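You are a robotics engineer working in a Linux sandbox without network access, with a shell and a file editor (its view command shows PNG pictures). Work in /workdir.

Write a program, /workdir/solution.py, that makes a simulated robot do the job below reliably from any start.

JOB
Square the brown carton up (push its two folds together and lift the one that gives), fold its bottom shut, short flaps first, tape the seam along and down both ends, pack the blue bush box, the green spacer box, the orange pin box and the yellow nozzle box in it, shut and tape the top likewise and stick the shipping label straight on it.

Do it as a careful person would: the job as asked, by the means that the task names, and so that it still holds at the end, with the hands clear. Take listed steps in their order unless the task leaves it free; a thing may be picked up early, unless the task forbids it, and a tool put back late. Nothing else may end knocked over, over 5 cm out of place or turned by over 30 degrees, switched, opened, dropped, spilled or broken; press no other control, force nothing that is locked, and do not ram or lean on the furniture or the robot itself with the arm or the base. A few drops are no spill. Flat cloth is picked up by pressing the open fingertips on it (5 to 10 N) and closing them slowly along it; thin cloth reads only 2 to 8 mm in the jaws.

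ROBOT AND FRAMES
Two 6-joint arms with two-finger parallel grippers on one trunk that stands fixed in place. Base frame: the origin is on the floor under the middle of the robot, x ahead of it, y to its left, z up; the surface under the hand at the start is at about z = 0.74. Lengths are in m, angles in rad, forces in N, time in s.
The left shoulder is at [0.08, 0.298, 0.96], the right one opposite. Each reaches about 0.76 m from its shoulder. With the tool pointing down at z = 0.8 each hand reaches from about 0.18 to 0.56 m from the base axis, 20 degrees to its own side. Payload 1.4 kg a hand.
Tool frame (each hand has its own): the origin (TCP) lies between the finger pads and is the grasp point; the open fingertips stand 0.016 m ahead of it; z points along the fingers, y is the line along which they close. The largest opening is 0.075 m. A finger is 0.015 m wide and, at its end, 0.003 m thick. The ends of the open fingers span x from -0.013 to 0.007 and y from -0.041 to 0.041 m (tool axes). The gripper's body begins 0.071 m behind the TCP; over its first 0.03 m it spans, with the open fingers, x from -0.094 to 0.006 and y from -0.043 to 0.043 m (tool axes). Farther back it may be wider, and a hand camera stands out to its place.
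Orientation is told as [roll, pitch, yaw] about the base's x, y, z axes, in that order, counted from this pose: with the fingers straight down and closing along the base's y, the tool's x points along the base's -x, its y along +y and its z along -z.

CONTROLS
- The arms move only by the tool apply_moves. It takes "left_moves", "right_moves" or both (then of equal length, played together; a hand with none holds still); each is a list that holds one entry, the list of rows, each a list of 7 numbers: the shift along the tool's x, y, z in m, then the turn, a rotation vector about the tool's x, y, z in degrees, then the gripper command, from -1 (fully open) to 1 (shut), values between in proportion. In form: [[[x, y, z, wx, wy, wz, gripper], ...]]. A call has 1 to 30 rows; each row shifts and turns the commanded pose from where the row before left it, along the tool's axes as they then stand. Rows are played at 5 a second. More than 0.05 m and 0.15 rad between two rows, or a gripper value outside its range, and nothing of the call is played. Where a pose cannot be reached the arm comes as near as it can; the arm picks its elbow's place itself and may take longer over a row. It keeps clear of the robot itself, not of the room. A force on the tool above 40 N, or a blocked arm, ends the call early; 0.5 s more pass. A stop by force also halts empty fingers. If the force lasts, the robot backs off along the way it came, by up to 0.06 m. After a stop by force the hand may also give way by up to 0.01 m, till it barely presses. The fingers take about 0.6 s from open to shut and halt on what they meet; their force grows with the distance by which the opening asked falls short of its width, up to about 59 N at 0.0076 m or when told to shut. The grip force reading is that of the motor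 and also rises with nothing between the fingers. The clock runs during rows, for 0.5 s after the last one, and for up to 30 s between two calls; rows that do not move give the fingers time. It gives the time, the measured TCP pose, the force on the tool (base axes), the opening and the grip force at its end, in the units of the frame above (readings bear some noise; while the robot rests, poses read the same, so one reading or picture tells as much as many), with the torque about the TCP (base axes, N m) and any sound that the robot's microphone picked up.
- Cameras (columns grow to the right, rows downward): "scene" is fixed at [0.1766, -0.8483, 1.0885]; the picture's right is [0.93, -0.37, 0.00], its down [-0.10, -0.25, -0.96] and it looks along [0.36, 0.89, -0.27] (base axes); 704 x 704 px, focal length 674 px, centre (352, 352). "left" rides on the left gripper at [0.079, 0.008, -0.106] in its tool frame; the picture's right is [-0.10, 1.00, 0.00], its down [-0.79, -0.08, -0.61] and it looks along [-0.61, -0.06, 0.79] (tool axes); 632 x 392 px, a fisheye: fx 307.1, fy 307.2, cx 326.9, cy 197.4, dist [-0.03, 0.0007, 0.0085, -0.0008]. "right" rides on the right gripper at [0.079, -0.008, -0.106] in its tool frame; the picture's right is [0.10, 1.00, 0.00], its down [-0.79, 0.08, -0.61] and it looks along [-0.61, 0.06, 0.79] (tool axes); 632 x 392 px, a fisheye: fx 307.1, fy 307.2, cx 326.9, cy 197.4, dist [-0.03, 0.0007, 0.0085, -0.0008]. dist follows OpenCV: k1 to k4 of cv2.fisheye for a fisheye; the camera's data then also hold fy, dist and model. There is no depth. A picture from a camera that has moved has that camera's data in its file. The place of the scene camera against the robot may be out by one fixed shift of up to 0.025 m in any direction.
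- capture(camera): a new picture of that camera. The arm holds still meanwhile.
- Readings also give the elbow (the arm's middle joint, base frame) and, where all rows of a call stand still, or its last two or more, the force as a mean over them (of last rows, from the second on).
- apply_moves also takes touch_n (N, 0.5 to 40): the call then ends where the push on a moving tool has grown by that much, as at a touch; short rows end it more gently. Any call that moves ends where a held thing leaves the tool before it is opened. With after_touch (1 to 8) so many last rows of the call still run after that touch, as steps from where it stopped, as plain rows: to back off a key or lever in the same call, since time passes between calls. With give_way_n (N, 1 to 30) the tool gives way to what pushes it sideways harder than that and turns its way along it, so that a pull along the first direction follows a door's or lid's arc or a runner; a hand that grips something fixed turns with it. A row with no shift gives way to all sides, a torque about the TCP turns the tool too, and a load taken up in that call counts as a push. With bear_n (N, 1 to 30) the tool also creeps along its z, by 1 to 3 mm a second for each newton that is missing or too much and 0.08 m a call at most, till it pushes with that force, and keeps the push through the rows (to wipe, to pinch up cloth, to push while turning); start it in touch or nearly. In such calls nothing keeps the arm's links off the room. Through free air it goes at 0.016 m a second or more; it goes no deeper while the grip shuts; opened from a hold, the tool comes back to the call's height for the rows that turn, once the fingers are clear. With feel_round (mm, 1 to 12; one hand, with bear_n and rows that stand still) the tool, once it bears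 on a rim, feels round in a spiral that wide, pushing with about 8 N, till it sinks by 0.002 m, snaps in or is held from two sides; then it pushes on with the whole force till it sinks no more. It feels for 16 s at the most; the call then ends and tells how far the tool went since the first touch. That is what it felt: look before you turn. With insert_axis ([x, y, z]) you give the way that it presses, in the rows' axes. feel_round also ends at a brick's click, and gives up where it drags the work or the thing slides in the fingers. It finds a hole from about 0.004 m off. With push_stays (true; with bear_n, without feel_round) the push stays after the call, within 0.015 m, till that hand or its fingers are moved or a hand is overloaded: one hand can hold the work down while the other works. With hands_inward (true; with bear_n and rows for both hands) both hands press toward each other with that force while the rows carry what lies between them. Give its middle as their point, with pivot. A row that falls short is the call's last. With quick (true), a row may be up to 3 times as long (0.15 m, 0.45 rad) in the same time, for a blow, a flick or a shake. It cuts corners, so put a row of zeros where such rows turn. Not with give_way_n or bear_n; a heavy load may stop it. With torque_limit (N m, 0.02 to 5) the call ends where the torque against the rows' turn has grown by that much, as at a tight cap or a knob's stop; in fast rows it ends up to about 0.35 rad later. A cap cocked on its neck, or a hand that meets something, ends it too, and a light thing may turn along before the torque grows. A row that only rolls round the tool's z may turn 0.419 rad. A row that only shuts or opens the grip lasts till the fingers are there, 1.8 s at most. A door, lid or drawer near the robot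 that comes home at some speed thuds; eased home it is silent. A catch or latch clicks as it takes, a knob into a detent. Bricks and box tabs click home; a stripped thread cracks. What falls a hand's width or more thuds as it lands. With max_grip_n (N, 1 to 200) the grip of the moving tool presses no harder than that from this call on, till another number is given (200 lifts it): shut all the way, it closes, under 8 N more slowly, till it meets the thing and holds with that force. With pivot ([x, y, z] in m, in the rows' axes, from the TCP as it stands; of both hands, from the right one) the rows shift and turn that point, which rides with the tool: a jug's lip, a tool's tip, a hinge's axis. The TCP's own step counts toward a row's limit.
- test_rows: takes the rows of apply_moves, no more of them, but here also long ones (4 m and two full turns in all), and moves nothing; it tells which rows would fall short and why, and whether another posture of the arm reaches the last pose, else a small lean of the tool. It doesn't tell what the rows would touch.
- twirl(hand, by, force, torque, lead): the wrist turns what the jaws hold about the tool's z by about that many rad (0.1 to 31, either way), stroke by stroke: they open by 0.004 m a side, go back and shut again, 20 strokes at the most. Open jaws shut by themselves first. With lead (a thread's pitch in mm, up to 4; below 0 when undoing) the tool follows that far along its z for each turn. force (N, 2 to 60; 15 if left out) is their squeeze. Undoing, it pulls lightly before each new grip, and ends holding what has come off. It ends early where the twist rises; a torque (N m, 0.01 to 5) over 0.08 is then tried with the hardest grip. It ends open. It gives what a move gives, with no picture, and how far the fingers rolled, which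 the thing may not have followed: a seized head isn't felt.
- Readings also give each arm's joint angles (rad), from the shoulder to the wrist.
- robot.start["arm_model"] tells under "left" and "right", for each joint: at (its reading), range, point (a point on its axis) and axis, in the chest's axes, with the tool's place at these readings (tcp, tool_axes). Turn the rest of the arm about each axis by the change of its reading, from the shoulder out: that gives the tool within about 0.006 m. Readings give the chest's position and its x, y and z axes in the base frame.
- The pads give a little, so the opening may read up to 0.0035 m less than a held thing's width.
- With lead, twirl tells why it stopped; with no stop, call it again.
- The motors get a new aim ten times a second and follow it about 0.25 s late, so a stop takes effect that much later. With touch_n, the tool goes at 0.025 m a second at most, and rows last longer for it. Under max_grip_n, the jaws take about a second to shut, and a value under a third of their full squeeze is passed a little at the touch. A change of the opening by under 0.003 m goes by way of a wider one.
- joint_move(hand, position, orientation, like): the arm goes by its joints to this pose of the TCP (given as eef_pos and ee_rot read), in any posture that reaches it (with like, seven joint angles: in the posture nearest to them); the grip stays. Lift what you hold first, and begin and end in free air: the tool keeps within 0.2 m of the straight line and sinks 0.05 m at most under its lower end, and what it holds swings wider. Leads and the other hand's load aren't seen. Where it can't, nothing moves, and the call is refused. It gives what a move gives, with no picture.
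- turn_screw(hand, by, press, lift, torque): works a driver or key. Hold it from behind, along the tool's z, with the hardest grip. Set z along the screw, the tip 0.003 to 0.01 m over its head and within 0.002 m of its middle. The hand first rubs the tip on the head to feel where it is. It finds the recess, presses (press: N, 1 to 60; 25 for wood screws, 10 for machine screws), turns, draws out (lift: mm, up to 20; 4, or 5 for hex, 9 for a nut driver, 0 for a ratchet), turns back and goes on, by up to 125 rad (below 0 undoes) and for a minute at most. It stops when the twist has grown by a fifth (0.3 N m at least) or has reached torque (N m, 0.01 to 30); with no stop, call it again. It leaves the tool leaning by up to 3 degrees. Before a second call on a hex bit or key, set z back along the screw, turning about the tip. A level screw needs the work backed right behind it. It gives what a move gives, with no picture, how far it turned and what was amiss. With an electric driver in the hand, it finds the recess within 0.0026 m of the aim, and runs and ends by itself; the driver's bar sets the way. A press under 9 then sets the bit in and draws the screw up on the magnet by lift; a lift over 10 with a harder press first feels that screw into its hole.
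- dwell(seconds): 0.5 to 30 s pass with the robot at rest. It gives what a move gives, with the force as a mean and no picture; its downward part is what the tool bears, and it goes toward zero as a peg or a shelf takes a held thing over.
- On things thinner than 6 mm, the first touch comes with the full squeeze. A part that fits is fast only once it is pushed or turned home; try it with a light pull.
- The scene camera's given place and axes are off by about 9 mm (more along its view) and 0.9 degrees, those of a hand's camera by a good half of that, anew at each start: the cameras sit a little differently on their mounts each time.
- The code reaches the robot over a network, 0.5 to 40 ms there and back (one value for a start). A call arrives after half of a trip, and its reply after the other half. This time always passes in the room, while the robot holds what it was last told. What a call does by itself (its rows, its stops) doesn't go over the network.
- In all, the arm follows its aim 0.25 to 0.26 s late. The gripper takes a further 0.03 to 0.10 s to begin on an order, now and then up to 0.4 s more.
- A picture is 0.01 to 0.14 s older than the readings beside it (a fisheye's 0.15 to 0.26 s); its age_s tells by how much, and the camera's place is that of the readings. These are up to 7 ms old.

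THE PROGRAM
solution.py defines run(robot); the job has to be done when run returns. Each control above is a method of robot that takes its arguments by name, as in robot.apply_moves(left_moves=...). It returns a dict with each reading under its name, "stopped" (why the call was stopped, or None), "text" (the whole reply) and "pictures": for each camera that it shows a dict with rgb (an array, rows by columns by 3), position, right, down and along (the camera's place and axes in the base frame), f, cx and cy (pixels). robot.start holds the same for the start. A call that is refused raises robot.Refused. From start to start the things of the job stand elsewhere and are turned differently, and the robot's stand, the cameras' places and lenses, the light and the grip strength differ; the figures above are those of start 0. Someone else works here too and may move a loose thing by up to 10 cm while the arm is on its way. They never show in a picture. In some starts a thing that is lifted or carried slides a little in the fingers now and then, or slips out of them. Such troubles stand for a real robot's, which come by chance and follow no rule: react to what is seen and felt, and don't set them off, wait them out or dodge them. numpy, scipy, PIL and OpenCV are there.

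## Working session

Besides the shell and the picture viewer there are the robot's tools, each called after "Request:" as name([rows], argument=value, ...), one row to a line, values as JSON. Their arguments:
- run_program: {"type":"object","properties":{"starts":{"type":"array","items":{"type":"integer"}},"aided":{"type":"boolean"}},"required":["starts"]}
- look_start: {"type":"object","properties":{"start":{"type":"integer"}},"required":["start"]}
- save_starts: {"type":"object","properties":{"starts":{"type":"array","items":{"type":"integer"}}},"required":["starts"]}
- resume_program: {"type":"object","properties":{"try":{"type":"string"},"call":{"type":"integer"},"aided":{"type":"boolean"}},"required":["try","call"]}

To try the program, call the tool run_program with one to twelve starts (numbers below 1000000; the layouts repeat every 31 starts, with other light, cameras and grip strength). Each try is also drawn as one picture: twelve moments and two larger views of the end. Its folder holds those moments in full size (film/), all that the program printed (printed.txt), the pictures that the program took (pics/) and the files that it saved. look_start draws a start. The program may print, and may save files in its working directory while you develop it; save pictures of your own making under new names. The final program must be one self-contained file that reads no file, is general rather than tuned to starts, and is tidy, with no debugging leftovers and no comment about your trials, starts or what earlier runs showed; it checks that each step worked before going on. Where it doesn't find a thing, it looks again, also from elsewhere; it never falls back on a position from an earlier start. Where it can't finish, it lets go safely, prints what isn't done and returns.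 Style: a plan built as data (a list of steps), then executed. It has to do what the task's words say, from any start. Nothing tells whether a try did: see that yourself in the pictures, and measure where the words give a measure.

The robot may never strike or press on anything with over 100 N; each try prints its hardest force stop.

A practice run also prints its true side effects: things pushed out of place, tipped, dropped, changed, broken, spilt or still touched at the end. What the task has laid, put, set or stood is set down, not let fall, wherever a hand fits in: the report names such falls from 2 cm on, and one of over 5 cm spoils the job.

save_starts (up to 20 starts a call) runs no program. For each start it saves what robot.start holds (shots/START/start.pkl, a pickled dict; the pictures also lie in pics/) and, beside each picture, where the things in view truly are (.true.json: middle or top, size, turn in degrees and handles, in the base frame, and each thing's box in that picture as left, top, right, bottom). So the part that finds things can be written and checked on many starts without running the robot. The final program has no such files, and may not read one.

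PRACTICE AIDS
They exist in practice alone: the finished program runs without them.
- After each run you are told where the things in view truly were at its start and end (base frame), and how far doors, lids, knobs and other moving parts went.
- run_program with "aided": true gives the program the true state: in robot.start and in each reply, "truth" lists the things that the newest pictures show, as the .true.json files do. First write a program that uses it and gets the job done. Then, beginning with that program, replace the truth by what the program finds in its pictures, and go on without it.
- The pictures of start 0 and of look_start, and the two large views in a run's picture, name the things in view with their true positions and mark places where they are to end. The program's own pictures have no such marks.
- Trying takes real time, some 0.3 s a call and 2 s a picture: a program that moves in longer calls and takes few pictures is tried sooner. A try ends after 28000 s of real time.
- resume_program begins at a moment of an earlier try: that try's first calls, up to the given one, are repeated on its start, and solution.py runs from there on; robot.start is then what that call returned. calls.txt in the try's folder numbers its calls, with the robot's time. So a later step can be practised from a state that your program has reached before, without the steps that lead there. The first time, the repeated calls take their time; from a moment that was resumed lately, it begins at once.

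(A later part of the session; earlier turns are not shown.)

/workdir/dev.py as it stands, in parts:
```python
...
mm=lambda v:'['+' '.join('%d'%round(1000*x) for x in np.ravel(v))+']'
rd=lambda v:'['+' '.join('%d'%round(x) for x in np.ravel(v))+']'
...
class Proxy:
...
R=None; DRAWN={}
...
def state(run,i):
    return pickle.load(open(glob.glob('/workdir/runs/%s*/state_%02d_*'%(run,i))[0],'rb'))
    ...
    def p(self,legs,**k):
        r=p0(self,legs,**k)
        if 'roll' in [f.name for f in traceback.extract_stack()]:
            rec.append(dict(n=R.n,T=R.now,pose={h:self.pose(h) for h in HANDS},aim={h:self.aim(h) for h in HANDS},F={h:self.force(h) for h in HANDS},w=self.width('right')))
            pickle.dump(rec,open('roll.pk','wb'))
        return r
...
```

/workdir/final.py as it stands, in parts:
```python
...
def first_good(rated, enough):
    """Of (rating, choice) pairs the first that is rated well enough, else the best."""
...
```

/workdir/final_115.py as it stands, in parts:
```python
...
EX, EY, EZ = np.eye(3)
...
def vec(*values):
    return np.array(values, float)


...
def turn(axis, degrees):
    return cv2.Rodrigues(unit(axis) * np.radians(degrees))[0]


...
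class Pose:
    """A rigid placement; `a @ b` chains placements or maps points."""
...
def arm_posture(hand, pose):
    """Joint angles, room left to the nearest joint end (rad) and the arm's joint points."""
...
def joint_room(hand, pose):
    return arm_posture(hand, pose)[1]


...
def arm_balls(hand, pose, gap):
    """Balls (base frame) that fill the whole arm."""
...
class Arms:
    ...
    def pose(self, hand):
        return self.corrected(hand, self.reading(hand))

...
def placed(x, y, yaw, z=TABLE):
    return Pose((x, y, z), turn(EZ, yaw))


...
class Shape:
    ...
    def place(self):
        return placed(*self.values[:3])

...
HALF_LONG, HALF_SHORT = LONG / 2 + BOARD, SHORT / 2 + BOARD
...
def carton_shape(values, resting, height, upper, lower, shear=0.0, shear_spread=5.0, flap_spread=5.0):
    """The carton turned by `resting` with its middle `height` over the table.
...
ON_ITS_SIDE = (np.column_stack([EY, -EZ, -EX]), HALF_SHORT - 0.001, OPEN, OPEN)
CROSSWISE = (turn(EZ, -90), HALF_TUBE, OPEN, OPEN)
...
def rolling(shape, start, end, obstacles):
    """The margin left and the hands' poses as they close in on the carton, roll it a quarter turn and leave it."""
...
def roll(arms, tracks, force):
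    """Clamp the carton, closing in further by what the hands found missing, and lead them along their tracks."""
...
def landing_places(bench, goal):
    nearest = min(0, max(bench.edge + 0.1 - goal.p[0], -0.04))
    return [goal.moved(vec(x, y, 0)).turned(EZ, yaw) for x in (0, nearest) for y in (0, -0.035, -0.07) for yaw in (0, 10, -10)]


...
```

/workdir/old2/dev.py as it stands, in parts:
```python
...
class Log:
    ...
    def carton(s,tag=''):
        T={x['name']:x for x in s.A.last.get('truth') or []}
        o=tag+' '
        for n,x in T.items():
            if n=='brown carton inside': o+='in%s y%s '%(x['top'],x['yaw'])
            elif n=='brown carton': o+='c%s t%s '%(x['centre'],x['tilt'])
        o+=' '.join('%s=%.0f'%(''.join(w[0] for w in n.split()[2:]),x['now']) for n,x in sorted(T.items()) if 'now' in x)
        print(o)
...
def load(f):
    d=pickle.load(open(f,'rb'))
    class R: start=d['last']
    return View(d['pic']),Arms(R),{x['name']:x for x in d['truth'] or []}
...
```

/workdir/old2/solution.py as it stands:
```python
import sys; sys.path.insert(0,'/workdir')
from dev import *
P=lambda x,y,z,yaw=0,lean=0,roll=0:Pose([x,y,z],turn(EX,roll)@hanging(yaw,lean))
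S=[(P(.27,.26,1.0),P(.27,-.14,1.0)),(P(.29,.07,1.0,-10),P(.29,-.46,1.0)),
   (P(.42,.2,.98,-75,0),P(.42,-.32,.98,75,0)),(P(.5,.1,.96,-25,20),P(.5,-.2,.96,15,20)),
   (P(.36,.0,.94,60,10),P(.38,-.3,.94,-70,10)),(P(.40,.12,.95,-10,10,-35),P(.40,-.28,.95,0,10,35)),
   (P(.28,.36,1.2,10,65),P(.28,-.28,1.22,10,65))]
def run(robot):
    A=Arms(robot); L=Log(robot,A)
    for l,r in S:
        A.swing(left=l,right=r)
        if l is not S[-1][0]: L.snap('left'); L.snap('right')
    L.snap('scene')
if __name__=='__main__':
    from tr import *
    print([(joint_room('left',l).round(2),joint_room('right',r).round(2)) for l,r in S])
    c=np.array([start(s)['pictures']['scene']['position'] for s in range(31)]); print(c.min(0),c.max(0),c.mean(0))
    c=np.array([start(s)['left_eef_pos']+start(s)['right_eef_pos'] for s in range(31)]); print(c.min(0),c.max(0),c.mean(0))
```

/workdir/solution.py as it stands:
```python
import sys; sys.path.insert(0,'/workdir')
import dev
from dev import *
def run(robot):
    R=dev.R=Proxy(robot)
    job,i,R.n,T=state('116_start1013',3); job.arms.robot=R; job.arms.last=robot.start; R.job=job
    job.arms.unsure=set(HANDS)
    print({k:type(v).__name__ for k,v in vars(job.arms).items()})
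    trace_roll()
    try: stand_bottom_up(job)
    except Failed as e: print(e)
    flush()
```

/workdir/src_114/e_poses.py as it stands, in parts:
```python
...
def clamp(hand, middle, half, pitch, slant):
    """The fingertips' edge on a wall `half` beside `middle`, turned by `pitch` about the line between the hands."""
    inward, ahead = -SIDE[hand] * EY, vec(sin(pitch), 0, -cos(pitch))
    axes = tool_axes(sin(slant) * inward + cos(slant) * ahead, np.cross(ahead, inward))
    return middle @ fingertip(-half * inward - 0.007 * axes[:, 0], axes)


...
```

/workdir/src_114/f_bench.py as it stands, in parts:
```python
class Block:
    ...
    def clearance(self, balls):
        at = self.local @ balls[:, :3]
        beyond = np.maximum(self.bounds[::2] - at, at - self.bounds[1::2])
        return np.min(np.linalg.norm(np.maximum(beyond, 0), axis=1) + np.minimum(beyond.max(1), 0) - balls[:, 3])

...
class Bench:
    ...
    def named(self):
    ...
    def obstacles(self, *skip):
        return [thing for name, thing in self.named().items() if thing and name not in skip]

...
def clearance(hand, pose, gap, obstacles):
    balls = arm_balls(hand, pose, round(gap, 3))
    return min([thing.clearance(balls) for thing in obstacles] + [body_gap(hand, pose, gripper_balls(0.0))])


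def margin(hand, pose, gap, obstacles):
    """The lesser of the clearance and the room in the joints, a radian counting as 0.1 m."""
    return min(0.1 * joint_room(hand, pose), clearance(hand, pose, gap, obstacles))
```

```bash
cd /workdir; cut -c1-330 runs/117_start1013/log.txt | grep -v "scene$\|left$\|right$"; sed -n '1,125p' src/g_job.py; sed -n '196,237p' src/i_carton.py
```

```text
   fit card [443 -139] [-11.0, 5.0, -1.0, -1.0, 1.0, 0.0, -1.0, -1.0, -0.0, -1.0] a0.95 n508
#66 t156 travel_both:97>travel:78 |l [426 66 894] F[-2 2 2] w0.0 c[441 -139 742] t0 rw=85
#67 t157 travel_both:97>travel:78 |l [442 60 887] F[-2 0 2] w0.0 c[441 -139 742] t0 rw=85left hand out of reach, approached as far as the arm can: row 1 (row 1: joint 6 at its end (1 is at the shoulder); short by 0.009 
#68 t158 travel_both:97>travel:84 |l [430 76 933] F[2 -1 0] w0.0 c[441 -139 742] t0 rw=85
#69 t161 travel_both:97>travel:78 |l [468 15 876] F[-10 14 24] w0.0 c[441 -139 742] t0 rw=85
#70 t162 travel_both:97>travel:80 |l [465 15 882] F[-2 0 5] w0.0 c[441 -139 742] t0 rw=85stopped in row 1 (left hand): the force on the tool passed its limit at 48 N (the readings are from after the stop); the commanded
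#71 t162 travel_both:97>travel:80 |r [308 -182 1061] F[-3 -1 -2] w31.7 c[441 -139 742] t0 rw=85
#72 t170 travel_both:97>travel:78 |r [418 -344 959] F[-2 1 0] w59.8 c[441 -139 742] t0 rw=85
#73 t172 travel_both:97>travel:78 |r [413 -306 839] F[2 1 -3] w59.8 c[441 -139 742] t0 rw=85
   fit card [445 -137] [-12.0, 4.0, 2.0, -1.0, 2.0, 1.0, -3.0, 0.0, -0.0, -1.0] a0.89 n435
#77 t174 tip_over:304>roll:269 |l [466 6 884] F[-4 2 5] w0.0 |r [416 -290 837] F[1 0 -1] w59.8 c[441 -139 742] t0 rw=86stopped in row 2 (left hand): the force on the tool passed its limit at 49 N (the readings are from after the stop); the commanded
#78 t175 tip_over:304>roll:272 |l [463 -9 878] F[-13 18 28] w0.0 |r [415 -277 840] F[0 1 -4] w59.8 c[441 -135 742] t0 rw=87
#79 t176 tip_over:304>roll:272 |l [464 -13 881] F[2 5 4] w0.0 |r [418 -279 860] F[1 -3 -3] w59.8 c[443 -136 749] t4 rw=82
#80 t177 tip_over:304>roll:272 |l [463 -17 898] F[3 3 -2] w0.0 |r [417 -282 897] F[0 -1 -1] w59.8 c[444 -144 770] t7 rw=80
#81 t178 tip_over:304>roll:272 |l [462 -18 919] F[2 2 -1] w0.0 |r [416 -283 922] F[2 -5 -1] w59.8 c[424 -141 792] t12 rw=80
#82 t180 tip_over:304>roll:272 |l [461 -19 930] F[0 3 -2] w0.0 |r [414 -284 935] F[-2 -1 -1] w59.8 c[411 -137 803] t17 in[393 -126 899] y-98.0 rw=80
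#83 t181 tip_over:304>roll:272 |l [461 -20 931] F[2 3 -1] w0.0 |r [415 -285 935] F[0 0 -2] w59.8 c[396 -131 806] t24 in[391 -126 903] y-98.0 rw=80
#84 t182 tip_over:304>roll:272 |l [461 -22 921] F[-1 2 0] w0.0 |r [415 -287 922] F[-3 0 1] w59.8 c[393 -126 797] t25 in[390 -124 894] y-98.0 rw=79
#85 t183 tip_over:304>roll:272 |l [461 -23 896] F[-3 3 2] w0.0 |r [415 -288 898] F[-4 1 1] w59.8 c[429 -135 771] t10 rw=75
#86 t184 tip_over:304>roll:272 |l [461 -23 882] F[0 2 3] w0.0 |r [414 -287 880] F[0 -2 1] w59.8 c[446 -137 757] t7 rw=74
#87 t185 tip_over:304>roll:272 |l [466 -18 876] F[3 0 0] w0.0 |r [414 -290 876] F[0 -1 -1] w59.8 c[445 -136 748] t3 rw=78
#88 t186 tip_over:304>roll:272 |l [472 2 875] F[-4 0 1] w0.0 |r [410 -311 878] F[-3 2 1] w59.8 c[446 -131 742] t0 rw=80
#89 t193 go_and_see:117>travel:78 |l [431 66 980] F[4 0 0] w0.0 c[446 -131 742] t0 rw=80
#90 t194 go_and_see:117>travel:78 |l [440 69 984] F[4 -1 1] w0.0 c[446 -131 742] t0 rw=80
#91 t195 go_and_see:117>travel:80 |l [441 75 992] F[-5 0 -2] w0.0 c[446 -131 742] t0 rw=80
#92 t203 go_and_see:117>travel:78 |r [308 -212 1088] F[-1 0 -2] w59.8 c[446 -131 742] t0 rw=80
#93 t206 go_and_see:117>travel:78 |r [316 -200 1059] F[2 0 1] w59.8 c[446 -131 742] t0 rw=80
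   fit card [446 -138] [-9.0, 11.0, -1.0, -1.0, 3.0, 0.0, -1.0, -1.0, -0.0, -0.0] a0.94 n466
   fit card [446 -138] [-9.0, 11.0, -1.0, -1.0, 3.0, 0.0, -1.0, -1.0, -0.0, -0.0] a0.94 n466
#97 t212 square_again:216>travel:78 |r [415 -293 972] F[-1 0 -1] w31.7 c[446 -131 742] t0 rw=80
#98 t214 tip_over:294>square_again:217 |r [424 -244 920] F[2 -1 0] w32.0 c[446 -131 742] t0 rw=91
#99 t218 fold_past_square:205>travel:78 |l [280 327 1014] F[2 0 2] w0.0 c[446 -131 742] t0 rw=91
#100 t221 square_again:218>fold_past_square:208 |r [437 -142 870] F[2 -3 4] w31.7 c[445 -131 742] t1 btf=-3 ltf=6 rw=135stopped in row 12 (right hand): the force on the tool passed its limit at 43 N (the readings are from after the stop); the command
#101 t226 go_and_see:117>travel:78 |l [451 89 992] F[-4 2 -2] w0.0 c[445 -131 743] t1 ltf=4 rw=135
#102 t229 go_and_see:117>travel:78 |r [312 -187 1058] F[-2 -1 -2] w31.7 c[441 -125 742] t0 rw=93
   fit card [445 -113] [-12.0, -3.0, -2.0, -2.0, -1.0, -1.0, -0.0, -2.0, 1.0, -0.0] a0.92 n485
#106 t238 travel_both:97>travel:78 |l [440 71 926] F[-3 1 2] w0.0 c[441 -125 742] t0 rw=93
#107 t240 travel_both:97>travel:78 |l [463 48 880] F[1 0 0] w0.0 c[441 -125 742] t0 stopped in row 3 (left hand): the force on the tool passed its limit at 40 N (the readings are from after the stop); the commanded
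#108 t241 travel_both:97>travel:84 |l [452 63 925] F[3 0 -1] w0.0 c[441 -125 742] t0 rw=93
#109 t242 travel_both:97>travel:78 |l [467 50 885] F[2 4 4] w0.0 c[441 -125 742] t0 stopped in row 3 (left hand): the force on the tool passed its limit at 47 N (the readings are from after the stop); the commanded
#110 t244 travel_both:97>travel:84 |l [455 63 928] F[4 -2 -3] w0.0 c[441 -125 742] t0 rw=93
#111 t245 travel_both:97>travel:78 |l [468 49 885] F[0 5 4] w0.0 c[441 -125 742] t0 stopped in row 3 (left hand): the force on the tool passed its limit at 54 N (the readings are from after the stop); the commanded
#112 t246 travel_both:97>travel:84 |l [456 60 927] F[3 -1 -1] w0.0 c[441 -125 742] t0 rw=93


# Place, yaw, lean and roll of the left and the right hand for each pair of survey pictures.
SURVEY = (((0.27, 0.26, 1.0, 0, 0, 0), (0.27, -0.14, 1.0, 0, 0, 0)),
          ((0.29, 0.07, 1.0, -10, 0, 0), (0.32, -0.51, 1.0, 0, 5, 0)),
          ((0.42, 0.2, 0.98, -75, 0, 0), (0.42, -0.32, 0.98, 75, 0, 0)),
          ((0.5, 0.1, 0.96, -25, 20, 0), (0.5, -0.2, 0.96, 15, 20, 0)),
          ((0.36, 0.0, 0.94, 60, 10, 0), (0.38, -0.3, 0.94, -70, 10, 0)),
          ((0.4, 0.12, 0.95, -10, 10, -35), (0.4, -0.28, 0.95, 0, 10, 35)))


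def resting(hand):
    return Pose((0.27, 0.33 * SIDE[hand], 1.02), hanging(-15 * SIDE[hand], 15))


def steepest(profile, first):
    """Where a profile, sampled from `first` on, rises most."""
    return first + CELL * (np.argmax(np.convolve(profile, np.repeat((1, -1), 8), "valid")) + 7.5)


class Job:
    """The robot with what it knows; moves it through free air and finds things."""

    def __init__(self, robot):
        self.arms = Arms(robot)
        self.sight = Sight(self.arms)
        self.bench = Bench()
        self.loads = dict.fromkeys(HANDS)

    def balls(self, hand, pose):
        balls = arm_balls(hand, pose, round(max(self.arms.gap[hand], self.arms.width(hand)), 3))
        return balls if self.loads[hand] is None else np.vstack([balls, carried(pose, self.loads[hand])])

    def route(self, hand, goal):
        """The poses by way of which the hand gets to the goal with most room."""
        obstacles, other = self.bench.obstacles(), HANDS[hand == "left"]
        other_arm = self.balls(other, self.arms.aim(other))

        def room(q):
            pose = arm_pose(hand, q)
            balls = self.balls(hand, pose)
            own = min(body_gap(hand, pose, part) for part in (gripper_balls(0.0), self.loads[hand]) if part is not None)
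            return np.array([thing.clearance(balls) for thing in obstacles] + [ball_gap(balls, other_arm) - 0.01, own])

        def lifted(pose, up, back):
            return reachable_angles(hand, pose.moved(up * EZ - back * turn(EZ, bearing(hand, pose.p)) @ EX))

        ways = ((0, 0), (0.06, 0), (0.13, 0.02), (0.05, 0.09), (0.22, 0.05), (0.16, 0.14), (0.32, 0.1))
        stops = [lifted(pose, *way) for pose in (self.arms.aim(hand), goal) for way in ways]
        first, last = 0, len(ways)
        at_ends = [room(stops[first]), room(stops[last])]

        @lru_cache(maxsize=None)
        def lack(a, b):
            worst = 0.0
            for q in np.linspace(stops[a], stops[b], 2 + int(np.abs(stops[a] - stops[b]).max() / 0.07)):
                wanted = [np.minimum(rooms - 0.002 + 0.05 * np.abs(q - stops[end]).max(), 0.025)
                          for rooms, end in zip(at_ends, (first, last))]
                worst = max(worst, np.max(np.minimum(*wanted) - room(q)))
            return worst

        best = None
        for a, b in sorted(product(range(last), range(last, 2 * last)), key=sum):
            short = max(lack(first, a), lack(a, b), lack(b, last))
            if best is None or short < best[0] - 0.001:
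                best = (short, a, b)
            if short < 0.001:
                break
        return [arm_pose(hand, stops[i]) for i in best[1:] if i not in (first, last)] + [goal]

    def travel(self, hand, goal, gap=None):
        """Move through free air; after a knock, rise and try again. Ends early where a load slips out."""
        arms = self.arms
        for _ in range(3):
            legs = [{hand: pose} for pose in self.route(hand, goal)]
            if gap is not None:
                legs[-1][hand + "_gap"] = gap
            trouble = arms.swing(*legs)
            if not trouble and self.loads[hand] is None:
                arms.settle(hand)
            if not trouble or arms.lag(hand, goal) < 0.015 or self.has_lost(hand):
                return
            homeward = unit((resting(hand).p - arms.aim(hand).p) * (1, 1, 0))
            arms.go(hand, arms.aim(hand).moved(0.02 * homeward + 0.05 * EZ), speed=0.1)
        raise Failed(f"the {hand} arm is held up on its way")

    def travel_both(self, goals, gaps):
        """Move one hand after the other, first the one that is more in the other's way."""
        def room(hand):
            other = HANDS[hand == "left"]
            return min(ball_gap(self.balls(hand, goals[hand]), self.balls(other, self.arms.aim(other))), 0.08)

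        order = sorted(HANDS, key=room, reverse=True)
        if room(order[0]) < 0.025:
            self.travel(order[1], resting(order[1]))
        for h in order:
            self.travel(h, goals[h], gaps[h] if isinstance(gaps, dict) else gaps)

    def has_lost(self, hand):
        told = "left the tool" in (self.arms.last.get("stopped") or "")
        return self.loads[hand] is not None and (told or self.arms.width(hand) < 0.012)

    def go_and_see(self, hand, target, distance, elsewhere=False):
        """Bring the hand to where its camera has a good view of the target."""
        now, other = self.arms.aim(hand).p, HANDS[hand == "left"]
        obstacles, other_arm = self.bench.obstacles(), self.balls(other, self.arms.aim(other))
        choices = []
        for radius, aside, z in product((0.2, 0.28, 0.36, 0.44), (0, 20, -20, 40, -40, 60, -60), (-0.04, 0.03, 0.1)):
            place = shoulder(hand) + turn(EZ, bearing(hand, target) + aside) @ vec(radius, 0, z)
            pose, poor = watching(hand, target, place)
            poor += 3 * abs(np.linalg.norm(pose @ CAMERA - target) - distance) + 2 * max(0, 0.05 - SIDE[hand] * place[1])
            poor += bool(self.bench.screens(pose @ CAMERA, target, 0.02)) + self.bench.carton.screens(pose @ CAMERA, target, 0.02)
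            choices.append((poor - z + elsewhere * (np.linalg.norm(place - now) < 0.11), pose))
        for _, pose in sorted(choices, key=lambda choice: choice[0]):
            balls = self.balls(hand, pose)
            if min(thing.clearance(balls) for thing in obstacles) > 0.03 and ball_gap(balls, other_arm) > 0.05:
                return self.travel(hand, pose)
        return None

    def pattern(self, name, floor=TABLE):
        """What to search for: layers, the shape to fit, the yaws to try and the least score."""
        if name in BOXES:
            form = (name, self.bench.sizes[name], self.bench.label_up[name], floor)
            return box_layers(*form), partial(box_shape, *form), range(0, 180, 12), 0.25
        return {"flat": (flat_layers(), flat_shape, range(-60, 61, 5), 0.4),
def lay_flat(job):
    """Let the walls down again and take the hands off."""
    leg = partial(squeezing, tube_of(job.bench.flat))
    job.arms.play([leg(32, 0, 0.004), leg(14, 0, 0), leg(0, 0, 0.004, 0.003)], speed=0.08)
    job.arms.play([{h: job.arms.pose(h).moved(0.07 * EZ) for h in HANDS}], speed=0.08)


def fold_past_square(job, tube):
    """Fold the opened carton well past square, so that it springs back no further than that; returns its shape."""
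    job.travel("left", resting("left"))
    over = [{"right": loaded("right", cradle("right", tube, angle), -3 * EZ)} for angle in (100, 112, 124, 132, 140)]
    back = [{"right": cradle("right", tube, *way)} for way in ((125,), (110,), (95,), (82, 0.008, 0.01), (72, 0.02, 0.06))]
    job.arms.play(over + [{**over[-1], "rows": 20}] + back, speed=0.1)
    return find_resting(job, tube, ON_ITS_SIDE, step_back=1)


def square_again(job, shape):
    """Fold the lying carton past square once more."""
    angle = 90 - shape.values[3]
    tube = shape.place @ Pose(HALF_SHORT * cos(angle) * EY)
    job.travel("right", cradle("right", tube, angle, 0.02, 0.05), cradle_gap("right", angle))
    job.arms.go("right", cradle("right", tube, angle, 0.004), *(cradle("right", tube, a) for a in np.linspace(angle, 90, 3)), speed=0.08)
    return fold_past_square(job, tube)


def square_up(job):
    bench = job.bench
    for force in (18, 18, 20, 23, 26, 20):
        slide_flat(job)
        job.travel_both({h: cradle(h, tube_of(bench.flat), bench.wall, 0.007, 0.05) for h in HANDS}, WIDE_CRADLE)
        planned = bench.flat
        find_flat(job)
        if planned.apart(bench.flat)[0] > 0.02:
            continue
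        tube = pop_open(job, force) and raise_walls(job, tube_of(bench.flat))
        if not tube:
            lay_flat(job)
        elif fold_past_square(job, tube):
            bench.flat = None
            return
        find_flat(job)
    raise Failed("the carton does not open")
```

```bash
cd /workdir && ls runs/117_start1013 | tr '\n' ' '; grep -n "CLAMP" src/*.py | head; sed -n '/^def clamp/,/^def /p' src/e_poses.py; sed -n '16,41p;123,148p' src/i_carton.py; grep -n "BIN\|squaring" src/*.py; sed -n '/def obstacles/,/def /p;/def fixtures/,/^    def /p' src/f_bench.py; python3 mont.py 3 600 runs/117_start1013/o07[456]_*.png runs/117_start1013/film/1[01]_*.png runs/117_start1013/film/09_*.png
```

```text
calls.txt film film.png log.txt o063_left.png o064_right.png o065_scene.png o074_left.png o075_right.png o076_scene.png o094_left.png o095_right.png o096_scene.png o103_left.png o104_right.png o105_scene.png pics printed.txt roll.pk solution.py v063.pkl v064.pkl v065.pkl v074.pkl v075.pkl v076.pkl v094.pkl v095.pkl v096.pkl v103.pkl v104.pkl v105.pkl src/e_poses.py:4:CLAMP_GAPS = {"left": 0.0, "right": 0.06}
src/e_poses.py:7:CLAMP_STYLES = {"left": [(62, pitch, share) for share in (0, 0.25, 0.5, -0.25) for pitch in (30, 45, 60, 15, 75, 0)],
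src/i_carton.py:255:    best = {h: best_of(h, CLAMP_STYLES[h], partial(track, h), obstacles, CLAMP_GAPS[h], 0.015) for h in HANDS}
src/i_carton.py:300:        job.travel_both({h: tracks[h][0] for h in HANDS}, CLAMP_GAPS)
def clamp(hand, middle, half, pitch, slant):
    """The fingertips' edge on a wall `half` beside `middle`, turned by `pitch` about the line between the hands."""
    inward, ahead = -SIDE[hand] * EY, vec(sin(pitch), 0, -cos(pitch))
    axes = tool_axes(sin(slant) * inward + cos(slant) * ahead, np.cross(ahead, inward))
    return middle @ fingertip(-half * inward - 0.007 * axes[:, 0], axes)


def watching(hand, target, place):
def first_good(rated, enough):
    """Of (rating, choice) pairs the first that is rated well enough, else the best."""
    best = (-np.inf, None)
    for pair in rated:
        best = pair if pair[0] > best[0] else best
        if best[0] >= enough:
            break
    return best


def best_of(hand, choices, track, obstacles=(), gap=0.0, enough=0.03):
    """The margin and the first choice whose track leaves the hand enough of it, else the one that leaves most."""
    best = (-np.inf, None)
    for choice in choices:
        room, poses = np.inf, track(choice)
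        for pose in poses[-1:] + poses[:-1]:
            room = min(room, margin(hand, pose, gap, obstacles))
            if room <= best[0]:
                break
        else:
            best = (room, choice)
        if best[0] >= enough:
            break
    return best


def slide_flat(job):
    """With a fingertip of each hand on it, slide the flat carton to where both can reach its folds."""
    arms, bench = job.arms, job.bench
    goal = flat_of(bench.squaring)

    def on_flat(hand, place, style, z=0.01):
        lean, (x, y) = style
        return place @ fingertip(vec(x, y * SIDE[hand], z), hanging(bearing(hand, goal.p) - goal.toward(bench.flat, 0.5).yaw, lean))

    for _ in range(5):
        start = bench.flat
        if bench.wall or start.is_near(goal, 0.02, 0.09):
            return
        styles = {h: best_of(h, SLIDING_STYLES, lambda style: [on_flat(h, p, style, z) for p, z in ((start, 0.05), (goal, 0.01))],
                             bench.fixtures(), enough=0.015)[1] for h in HANDS}
        job.travel_both({h: on_flat(h, start, styles[h], 0.07) for h in HANDS}, 0.0)
        find_flat(job)
        if start.apart(bench.flat)[0] < 0.02:
            way = [bench.flat.toward(goal, share) for share in np.linspace(0, 1, 6)]
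            arms.play([{h: on_flat(h, way[0], styles[h]) for h in HANDS}]
                      + [{h: loaded(h, on_flat(h, place, styles[h], 0.007), -4 * EZ) for h in HANDS} for place in way[:1] + way]
                      + [{h: on_flat(h, goal, styles[h], z) for h in HANDS} for z in (0.01, 0.09)], speed=0.09)
            bench.flat = goal
            find_flat(job)
    raise Failed("the flat carton does not slide to its place")

src/d_things.py:12:BIN = (-0.118, 0.118, -0.075, 0.075, 0.0, 0.125)
src/d_things.py:122:    return [("blue", 0.02, 1, BIN[:4]), ("blue", 0.11, 1, BIN[:4]), ("blue", 0.07, -0.5, grown(BIN, 0.02), BIN[:4])]
src/f_bench.py:64:        self.squaring = self.work = None
src/f_bench.py:78:                 "bin": Block(self.bin, BIN), "feeder": Block(self.feeder, FEEDER),
src/f_bench.py:95:        return [thing for thing in (Block(self.bin, BIN), Block(self.feeder, FEEDER)) if thing.screens(eye, target, spread)]
src/f_bench.py:101:        def squaring_room(tube):
src/f_bench.py:111:        self.squaring = max((placed(x + ahead, y, yaw) for ahead in (-0.02, 0, 0.02) for yaw in (-14, -7, 0, 7)
src/f_bench.py:112:                             for y in np.arange(-0.24, 0, 0.02)), key=squaring_room)
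src/f_bench.py:126:            goal, stood = flat_of(self.squaring), self.squaring.turned(EZ, -90)
src/i_carton.py:126:    goal = flat_of(bench.squaring)
    def obstacles(self, *skip):
        return [thing for name, thing in self.named().items() if thing and name not in skip]

    def fixtures(self):
    def fixtures(self):
        return self.obstacles("table", "carton", *BOXES)

    def screens(self, eye, target, spread):
```

View /workdir/m.png

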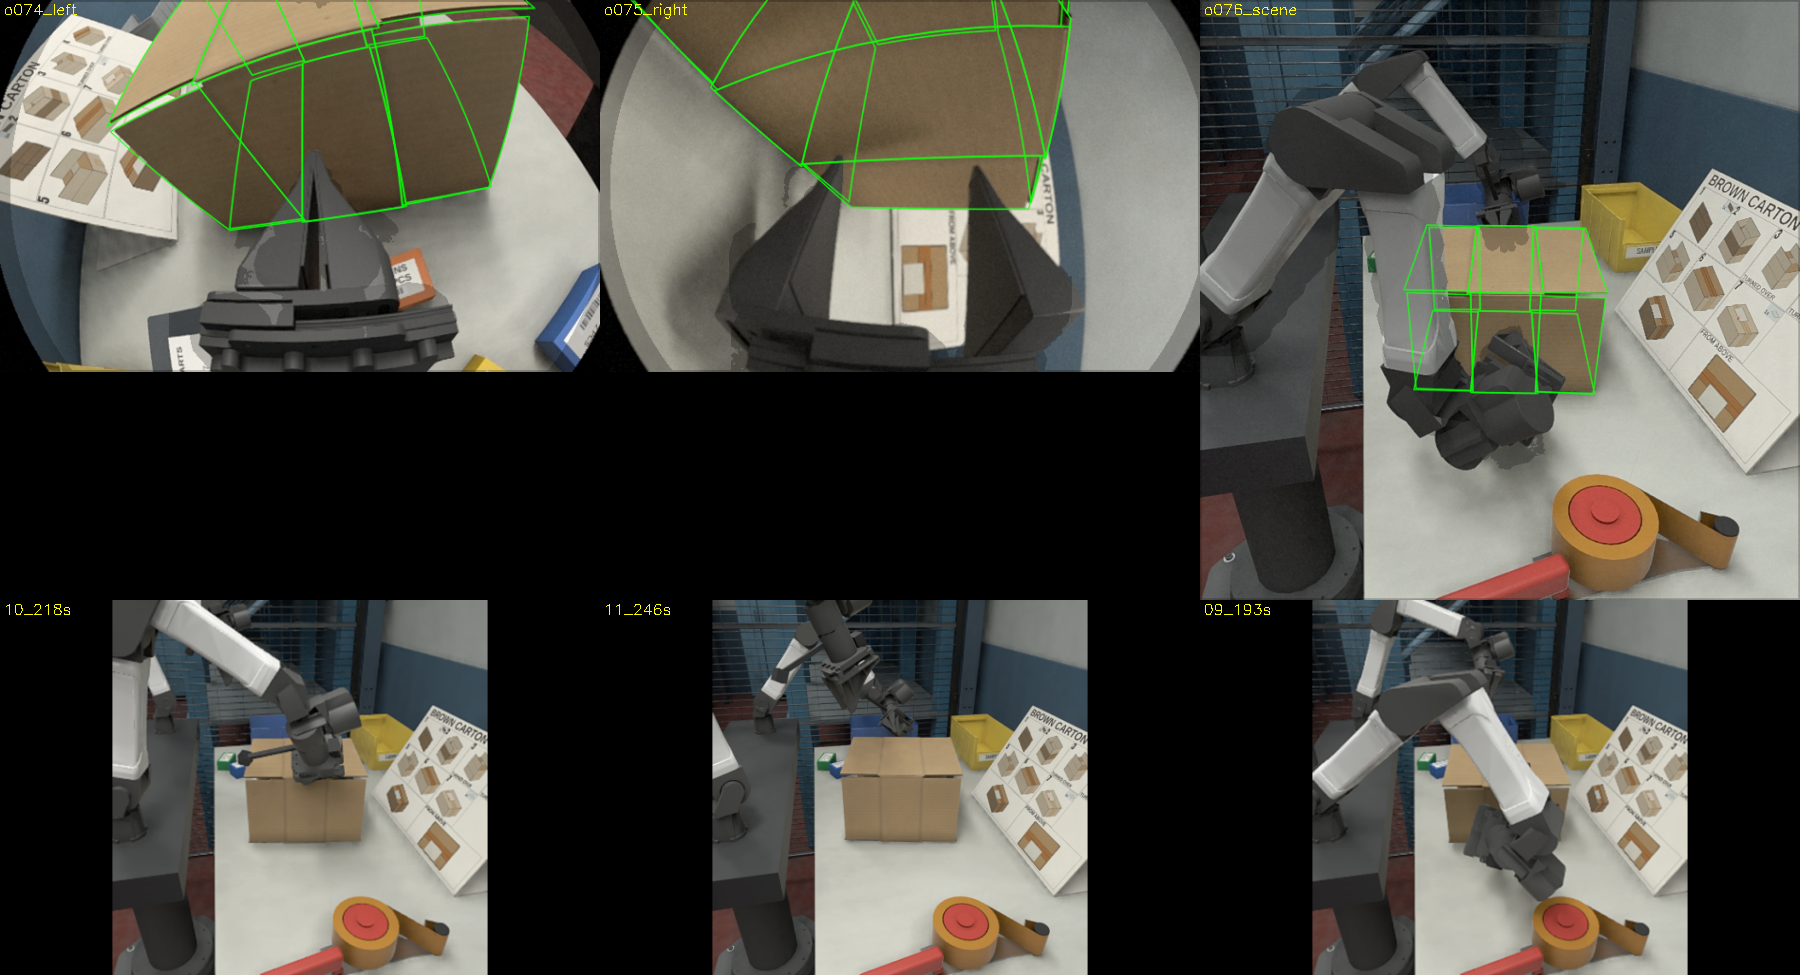

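```bash
cd /workdir && cp final_115.py solution.py && sed -n 1,12p src/e_poses.py && sed -n 66,135p src/f_bench.py && sed -n '/^def margin/,/^def /p;/^def clearance/,/^def /p;/^def arm_balls/,/^def /p' src/*.py && cat > t6.py <<'E'
from dev import *
job,i,n,T=state('116_start1013',3); B=job.bench
print('bin',B.bin.p,B.bin.yaw,'feeder',B.feeder.p,B.feeder.yaw,'sq',B.squaring.p,B.squaring.yaw,'work',B.work.p,'edge',B.edge)
rec=pickle.load(open('runs/117_start1013/roll.pk','rb'))
for r in rec[:3]+rec[-2:]:
  for k in('pose','aim'):
    P=r[k]['left']; b=arm_balls('left',P,0.0)
    print(r['n'],k,mm(P.p),rd(100*P.R[:,2]),rd(100*P.R[:,0]),{n:round(1000*t.clearance(b)) for n,t in B.named().items() if t and t.clearance(b)<.05 and n!='carton'},'jr%.2f'%joint_room('left',P),arm_posture('left',P)[0])
for x,y,yaw in((.443,-.139,-11),(.445,-.113,-12),(*B.carton.pose.p[:2],B.carton.pose.yaw)):
    sh=carton_shape((x,y,yaw),*ON_ITS_SIDE); start=sh.place@Pose(vec(0,0,.02+ON_ITS_SIDE[1]))
    goal=placed(B.work.p[0]+.01,(y+B.work.p[1])/2,-12)
    print(x,y,yaw,[round(1000*rolling(sh,start,p@Pose(turn(EY,90)@(.02*EZ)+CROSSWISE[1]*EZ),B.obstacles('carton'))[0]) for p in landing_places(B,goal)[:3]])
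    for slant in (62,55,48,40):
        print(slant,[round(1000*margin('left',clamp('left',start,HALF_LONG+.022,p,slant),0.,B.obstacles('carton'))) for p in(0,15,30,45,60,75)])
E
python3 t6.py
```

```text
CRADLE_GAP, WIDE_CRADLE = 0.014, 0.026
CLAMP_GAPS = {"left": 0.0, "right": 0.06}
# Slant, pitch and the share of the carton's roll that the hand follows. Under about 50 degrees of slant the
# slippery finger touches in place of its pad.
CLAMP_STYLES = {"left": [(62, pitch, share) for share in (0, 0.25, 0.5, -0.25) for pitch in (30, 45, 60, 15, 75, 0)],
                "right": list(product((62, 70), (70, 80, 60, 90, 50, 100, 40, 30), (1,)))}


def cradle_gap(hand, angle):
    return CRADLE_GAP if angle < 30 else {"left": 0.002, "right": 0.032}[hand]

    def stand(self, place, flaps):
        """Note where the carton stands (the middle of its upper opening, x along it) and its upper flaps' angles."""
        self.standing, self.flaps = place, flaps
        self.carton = standing_block(place, 0.004, place.p[2] + max(0.015, FLAP * cos(min(flaps))) + 0.004 - TABLE)

    def named(self):
        found = {"table": Block(Pose(), (self.edge, 1.5, -1, 1, 0, TABLE - 0.003)),
                 "stand": Block(Pose(), (-0.3, 0.165, -0.445, 0.445, 0, 0.868)),
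                 "mast": Block(Pose(), (-0.07, 0, -0.03, 0.03, 0.8, 1.8)),
                 "fence": Block(Pose(), (-0.5, 1.5, self.end + 0.105, 1, 0, 2)),
                 "board": Block(Pose((self.edge + 0.455, 0, TABLE), turn(EY, 25)), (0, 0.1, -0.6, 0.3, 0, 0.4)),
                 "bin": Block(self.bin, BIN), "feeder": Block(self.feeder, FEEDER),
                 "label": Block(self.feeder, (*LABEL, FEEDER[5] - 0.01, FEEDER[5])),
                 "rolls": Block(self.roll, ROLLS),
                 "gun": self.gun and Block(self.gun, (HUB[0] - 0.05, 0.19, -0.045, 0.08, 0, 0.058)),
                 "handle": self.gun and Block(self.gun, (HANDLE[0], 0.25, -0.04, 0.01, 0, 0.05)),
                 "carton": self.carton}
        found.update({name: box_block(place, self.sizes[name]) for name, place in self.boxes.items()})
        return found

    def obstacles(self, *skip):
        return [thing for name, thing in self.named().items() if thing and name not in skip]

    def fixtures(self):
        return self.obstacles("table", "carton", *BOXES)

    def screens(self, eye, target, spread):
        """The fixtures that hide a part of what lies round the target."""
        return [thing for thing in (Block(self.bin, BIN), Block(self.feeder, FEEDER)) if thing.screens(eye, target, spread)]

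    def choose_places(self):
        """Pick where the carton is squared up, and where it is folded, taped and packed."""
        fixed, x = self.fixtures(), max(0.39, self.edge + 0.12)

        def squaring_room(tube):
            hands = [min(margin(h, cradle(h, tube, angle, 0.008), CRADLE_GAP, fixed) for angle in (0, 22, 45)) for h in HANDS]
            hands += [max(margin(h, clamp(h, tube.moved(0.11 * EZ), HALF_LONG + 0.025, 60, slant), 0.05, fixed)
                          for slant in (40, 55)) for h in HANDS]
            rims = [chain((-HALF_TUBE, y, z, 0), (HALF_TUBE, y, z, 0), 8)
                    for y, z in ((-0.3, 0.01), (0.12, 0.01), (0.2, 0.07), (0.255, 0.11))]
            swept = carried(tube, np.vstack(rims))
            rooms = np.minimum(hands + [thing.clearance(swept) for thing in fixed], 0.025)
            return rooms.sum() + 3 * rooms.min() - 0.05 * np.hypot(*(tube.p[:2] - (x + 0.02, -0.17))) - 2e-4 * abs(tube.yaw)

        self.squaring = max((placed(x + ahead, y, yaw) for ahead in (-0.02, 0, 0.02) for yaw in (-14, -7, 0, 7)
                             for y in np.arange(-0.24, 0, 0.02)), key=squaring_room)

        def work_room(place):
            rim = standing_block(place).rim() + (0, 0, 0.04, 0)
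            near = min(thing.clearance(rim) for thing in fixed)
            stretch = np.linalg.norm((place.p - shoulder("left"))[:2])
            return min(near, 0.05) - max(stretch - 0.548, 0) - 0.2 * abs(place.p[1] + 0.12)

        self.work = max((placed(max(0.41, x - 0.01), y, -28) for y in np.arange(-0.14, -0.04, 0.01)), key=work_room)

    def work_space(self):
        """The room that the carton will sweep."""
        swept = [standing_block(self.work, 0.03)]
        if self.flat:
            goal, stood = flat_of(self.squaring), self.squaring.turned(EZ, -90)
            swept += [flat_block(self.flat.toward(goal, share)) for share in (0.3, 0.6)]
            swept += [flat_block(goal.moved(0.045 * goal.R[:, 1]))]
            swept += [standing_block(stood.toward(self.work, share), 0.015) for share in (0, 0.3, 0.6, 0.8)]
        return swept

    def grasps(self, hand, name, place, ways, obstacles, spares=(0.009, 0.003)):
        """Yield the ways to take a box, best first: the pose, the gap and how the box then sits."""
        width = self.sizes[name][1]
        for spare, (least, most), (_, take, hold) in product(spares, ((0.2, 9), (0.08, 0.2)), box_grips(self.sizes[name], ways)):
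def arm_balls(hand, pose, gap):
    """Balls (base frame) that fill the whole arm."""
    root, elbow, end, wrist = arm_posture(hand, pose)[2]
    motor = unit(np.cross(wrist - end, np.cross(EZ, root - shoulder(hand))))
    bend = unit(np.cross(end - elbow, np.cross(EZ, root - shoulder(hand))))
    links = ((wrist, end, 0.036, 3), (wrist + 0.04 * motor, wrist + 0.07 * motor, 0.034, 2),
             (end, elbow + 0.06 * bend, 0.036, 8), (elbow, root, 0.042, 7))
    return np.vstack([carried(pose, gripper_balls(gap))] + [chain((*a, r), (*b, r), n) for a, b, r, n in links])


def ball_gap(some, others):
def clearance(hand, pose, gap, obstacles):
    balls = arm_balls(hand, pose, round(gap, 3))
    return min([thing.clearance(balls) for thing in obstacles] + [body_gap(hand, pose, gripper_balls(0.0))])


def margin(hand, pose, gap, obstacles):
def margin(hand, pose, gap, obstacles):
    """The lesser of the clearance and the room in the joints, a radian counting as 0.1 m."""
    return min(0.1 * joint_room(hand, pose), clearance(hand, pose, gap, obstacles))


# Place, yaw, lean and roll of the left and the right hand for each pair of survey pictures.
SURVEY = (((0.27, 0.26, 1.0, 0, 0, 0), (0.27, -0.14, 1.0, 0, 0, 0)),
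          ((0.29, 0.07, 1.0, -10, 0, 0), (0.32, -0.51, 1.0, 0, 5, 0)),
          ((0.42, 0.2, 0.98, -75, 0, 0), (0.42, -0.32, 0.98, 75, 0, 0)),
          ((0.5, 0.1, 0.96, -25, 20, 0), (0.5, -0.2, 0.96, 15, 20, 0)),
          ((0.36, 0.0, 0.94, 60, 10, 0), (0.38, -0.3, 0.94, -70, 10, 0)),
          ((0.4, 0.12, 0.95, -10, 10, -35), (0.4, -0.28, 0.95, 0, 10, 35)))


def resting(hand):
bin [0.459 0.323 0.74 ] 0.0 feeder [0.569 0.115 0.74 ] 1.520828003754019 sq [ 0.37 -0.14  0.74] -7.0 work [ 0.41 -0.12  0.74] edge 0.2115
77 pose [471 14 880] [-11 -93 -36] [-23 -33 92] {'stand': 50, 'bin': 38, 'feeder': 13, 'label': 3, 'orange': 42} jr0.29 [0.261 0.906 1.562 0.311 0.398 1.772]
77 aim [471 14 880] [-11 -93 -36] [-23 -33 92] {'stand': 50, 'bin': 38, 'feeder': 13, 'label': 3, 'orange': 42} jr0.29 [0.261 0.906 1.562 0.311 0.398 1.772]
78 pose [469 -1 872] [-10 -92 -38] [-30 -33 89] {'stand': 50, 'feeder': 9, 'label': -2, 'orange': 36} jr0.29 [0.295 0.922 1.558 0.237 0.426 1.768]
78 aim [468 -6 854] [-8 -90 -43] [-33 -38 86] {'stand': 50, 'feeder': 1, 'label': -7, 'orange': 23} jr0.30 [0.309 0.939 1.566 0.205 0.492 1.754]
79 pose [469 -5 875] [-8 -91 -41] [-33 -36 87] {'stand': 50, 'feeder': 16, 'label': 3, 'orange': 42} jr0.30 [0.306 0.898 1.564 0.235 0.469 1.762]
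79 aim [468 -6 875] [-8 -90 -43] [-33 -38 86] {'stand': 50, 'feeder': 17, 'label': 4, 'orange': 44} jr0.30 [0.309 0.889 1.565 0.257 0.492 1.754]
87 pose [471 -10 870] [-5 -88 -47] [-34 -43 84] {'stand': 50, 'feeder': 18, 'label': 4, 'orange': 44} jr0.28 [0.323 0.873 1.579 0.23  0.556 1.775]
87 aim [469 -9 878] [-6 -89 -45] [-32 -41 85] {'stand': 50, 'feeder': 23, 'label': 9, 'orange': 49} jr0.28 [0.32  0.865 1.577 0.251 0.527 1.784]
88 pose [476 10 870] [-4 -88 -48] [-34 -44 83] {'stand': 50, 'feeder': 17, 'label': 4, 'orange': 46} jr0.36 [0.277 0.876 1.561 0.311 0.543 1.7  ]
88 aim [473 12 878] [-6 -89 -45] [-32 -41 85] {'stand': 50, 'feeder': 21, 'label': 8} jr0.36 [0.272 0.87  1.555 0.345 0.508 1.694]
0.443 -0.139 -11 [-9, -9, -9]
62 [-18, -9, -13, -10, -12, -19]
55 [-4, -5, -2, -6, -1, -10]
48 [8, 7, 10, 7, 7, 4]
40 [21, 23, 25, 23, 21, 19]
0.445 -0.113 -12 [-10, -10, -10]
62 [-18, -13, -14, -10, -14, -19]
55 [-4, -8, -6, -6, -8, -17]
48 [4, 6, 5, 4, 4, -6]
40 [19, 21, 20, 19, 17, 2]
0.38453719473605524 -0.16635687603386104 -7.265612225739152 [12, -1, 12]
62 [2, 6, 13, 17, 19, 10]
55 [7, 10, 15, 22, 28, 7]
48 [9, 11, 15, 22, 30, 3]
40 [10, 11, 14, 20, 28, 1]
```

```bash
cd /workdir && cat > t6.py <<'E'
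from dev import *
from multiprocessing import Pool
def f(a):
    run,dx,dy=a
    job,i,n,T=state(run,3); B=job.bench
    x,y,yaw=(*B.carton.pose.p[:2],B.carton.pose.yaw)
    goal=placed(B.work.p[0]+.01,(y+B.work.p[1])/2,-12)
    if dx: x,y,yaw=goal.p[0]+dx,goal.p[1]+dy,-12
    sh=carton_shape((x,y,yaw),*ON_ITS_SIDE); o=[]
    for g in (vec(0,0,.02),vec(0,0,.033),vec(-.02,0,.033),vec(0,0,.045),vec(-.025,0,.045)):
        start=sh.place@Pose(g+vec(0,0,ON_ITS_SIDE[1]))
        o.append(round(1000*first_good((rolling(sh,start,p@Pose(turn(EY,90)@g+CROSSWISE[1]*EZ),B.obstacles('carton')) for p in landing_places(B,goal)[::3]),.011)[0]))
        if o[0]>=11: break
    return a,o
runs=[d[5:] for d in sorted(glob.glob('runs/11[46]_*'))]
with Pool(os.cpu_count()) as p:
    for r in p.map(f,[(r,dx,dy) for r in runs for dx,dy in((0,0),(.023,0),(.025,.028))]): print(r)
E
nproc; time timeout 200 python3 t6.py
```

```text
2
(('114_start1006', 0, 0), [9, 13, 13, 13, 9])
(('114_start1006', 0.023, 0), [13])
(('114_start1006', 0.025, 0.028), [-1, 9, 7, 16, 9])
(('114_start177', 0, 0), [13])
(('114_start177', 0.023, 0), [-12, 1, 0, 12, 10])
(('114_start177', 0.025, 0.028), [-20, -10, -12, 0, -2])
(('114_start2000', 0, 0), [13])
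(('114_start2000', 0.023, 0), [10, 11, 9, 11, 8])
(('114_start2000', 0.025, 0.028), [-10, 2, 1, 14, 12])
(('114_start2001', 0, 0), [7, 4, -1, 2, -5])
(('114_start2001', 0.023, 0), [-13, -8, -5, 4, 4])
(('114_start2001', 0.025, 0.028), [-14, -9, -5, 1, 4])
(('114_start2005', 0, 0), [12])
(('114_start2005', 0.023, 0), [-10, -5, 4, 4, 13])
(('114_start2005', 0.025, 0.028), [-10, -5, 4, 4, 9])
(('114_start2007', 0, 0), [14])
(('114_start2007', 0.023, 0), [16])
(('114_start2007', 0.025, 0.028), [16])
(('114_start2008', 0, 0), [11])
(('114_start2008', 0.023, 0), [-11, 1, 1, 13, 12])
(('114_start2008', 0.025, 0.028), [-20, -7, -9, 2, 0])
(('114_start2009', 0, 0), [13])
(('114_start2009', 0.023, 0), [19])
(('114_start2009', 0.025, 0.028), [15])
(('114_start2010', 0, 0), [12])
(('114_start2010', 0.023, 0), [-16, -5, -6, 7, 4])
(('114_start2010', 0.025, 0.028), [-29, -16, -16, -5, -9])
(('114_start2011', 0, 0), [1, 10, 4, 7, 1])
(('114_start2011', 0.023, 0), [9, 10, 8, 10, 8])
(('114_start2011', 0.025, 0.028), [8, 15, 10, 15, 12])
(('114_start2012', 0, 0), [10, 7, 2, 4, -2])
(('114_start2012', 0.023, 0), [10, 10, 8, 10, 8])
(('114_start2012', 0.025, 0.028), [11])
(('114_start2014', 0, 0), [12])
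(('114_start2014', 0.023, 0), [-5, 6, 4, 14, 11])
(('114_start2014', 0.025, 0.028), [-14, -4, -5, 7, 6])
(('116_start1013', 0, 0), [12])
(('116_start1013', 0.023, 0), [-10, -5, 4, 4, 13])
(('116_start1013', 0.025, 0.028), [-10, -5, 4, 4, 9])
(('116_start1016', 0, 0), [11])
(('116_start1016', 0.023, 0), [-11, 1, 1, 13, 12])
(('116_start1016', 0.025, 0.028), [-20, -7, -9, 2, 0])
(('116_start1018', 0, 0), [10, 10, 12, 11, 7])
(('116_start1018', 0.023, 0), [-17, -6, -6, 6, 3])
(('116_start1018', 0.025, 0.028), [-29, -16, -16, -6, -10])
(('116_start1023', 0, 0), [23])
(('116_start1023', 0.023, 0), [16])
(('116_start1023', 0.025, 0.028), [14])
real	0m47.729s
user	1m30.835s
sys	0m0.128s
```

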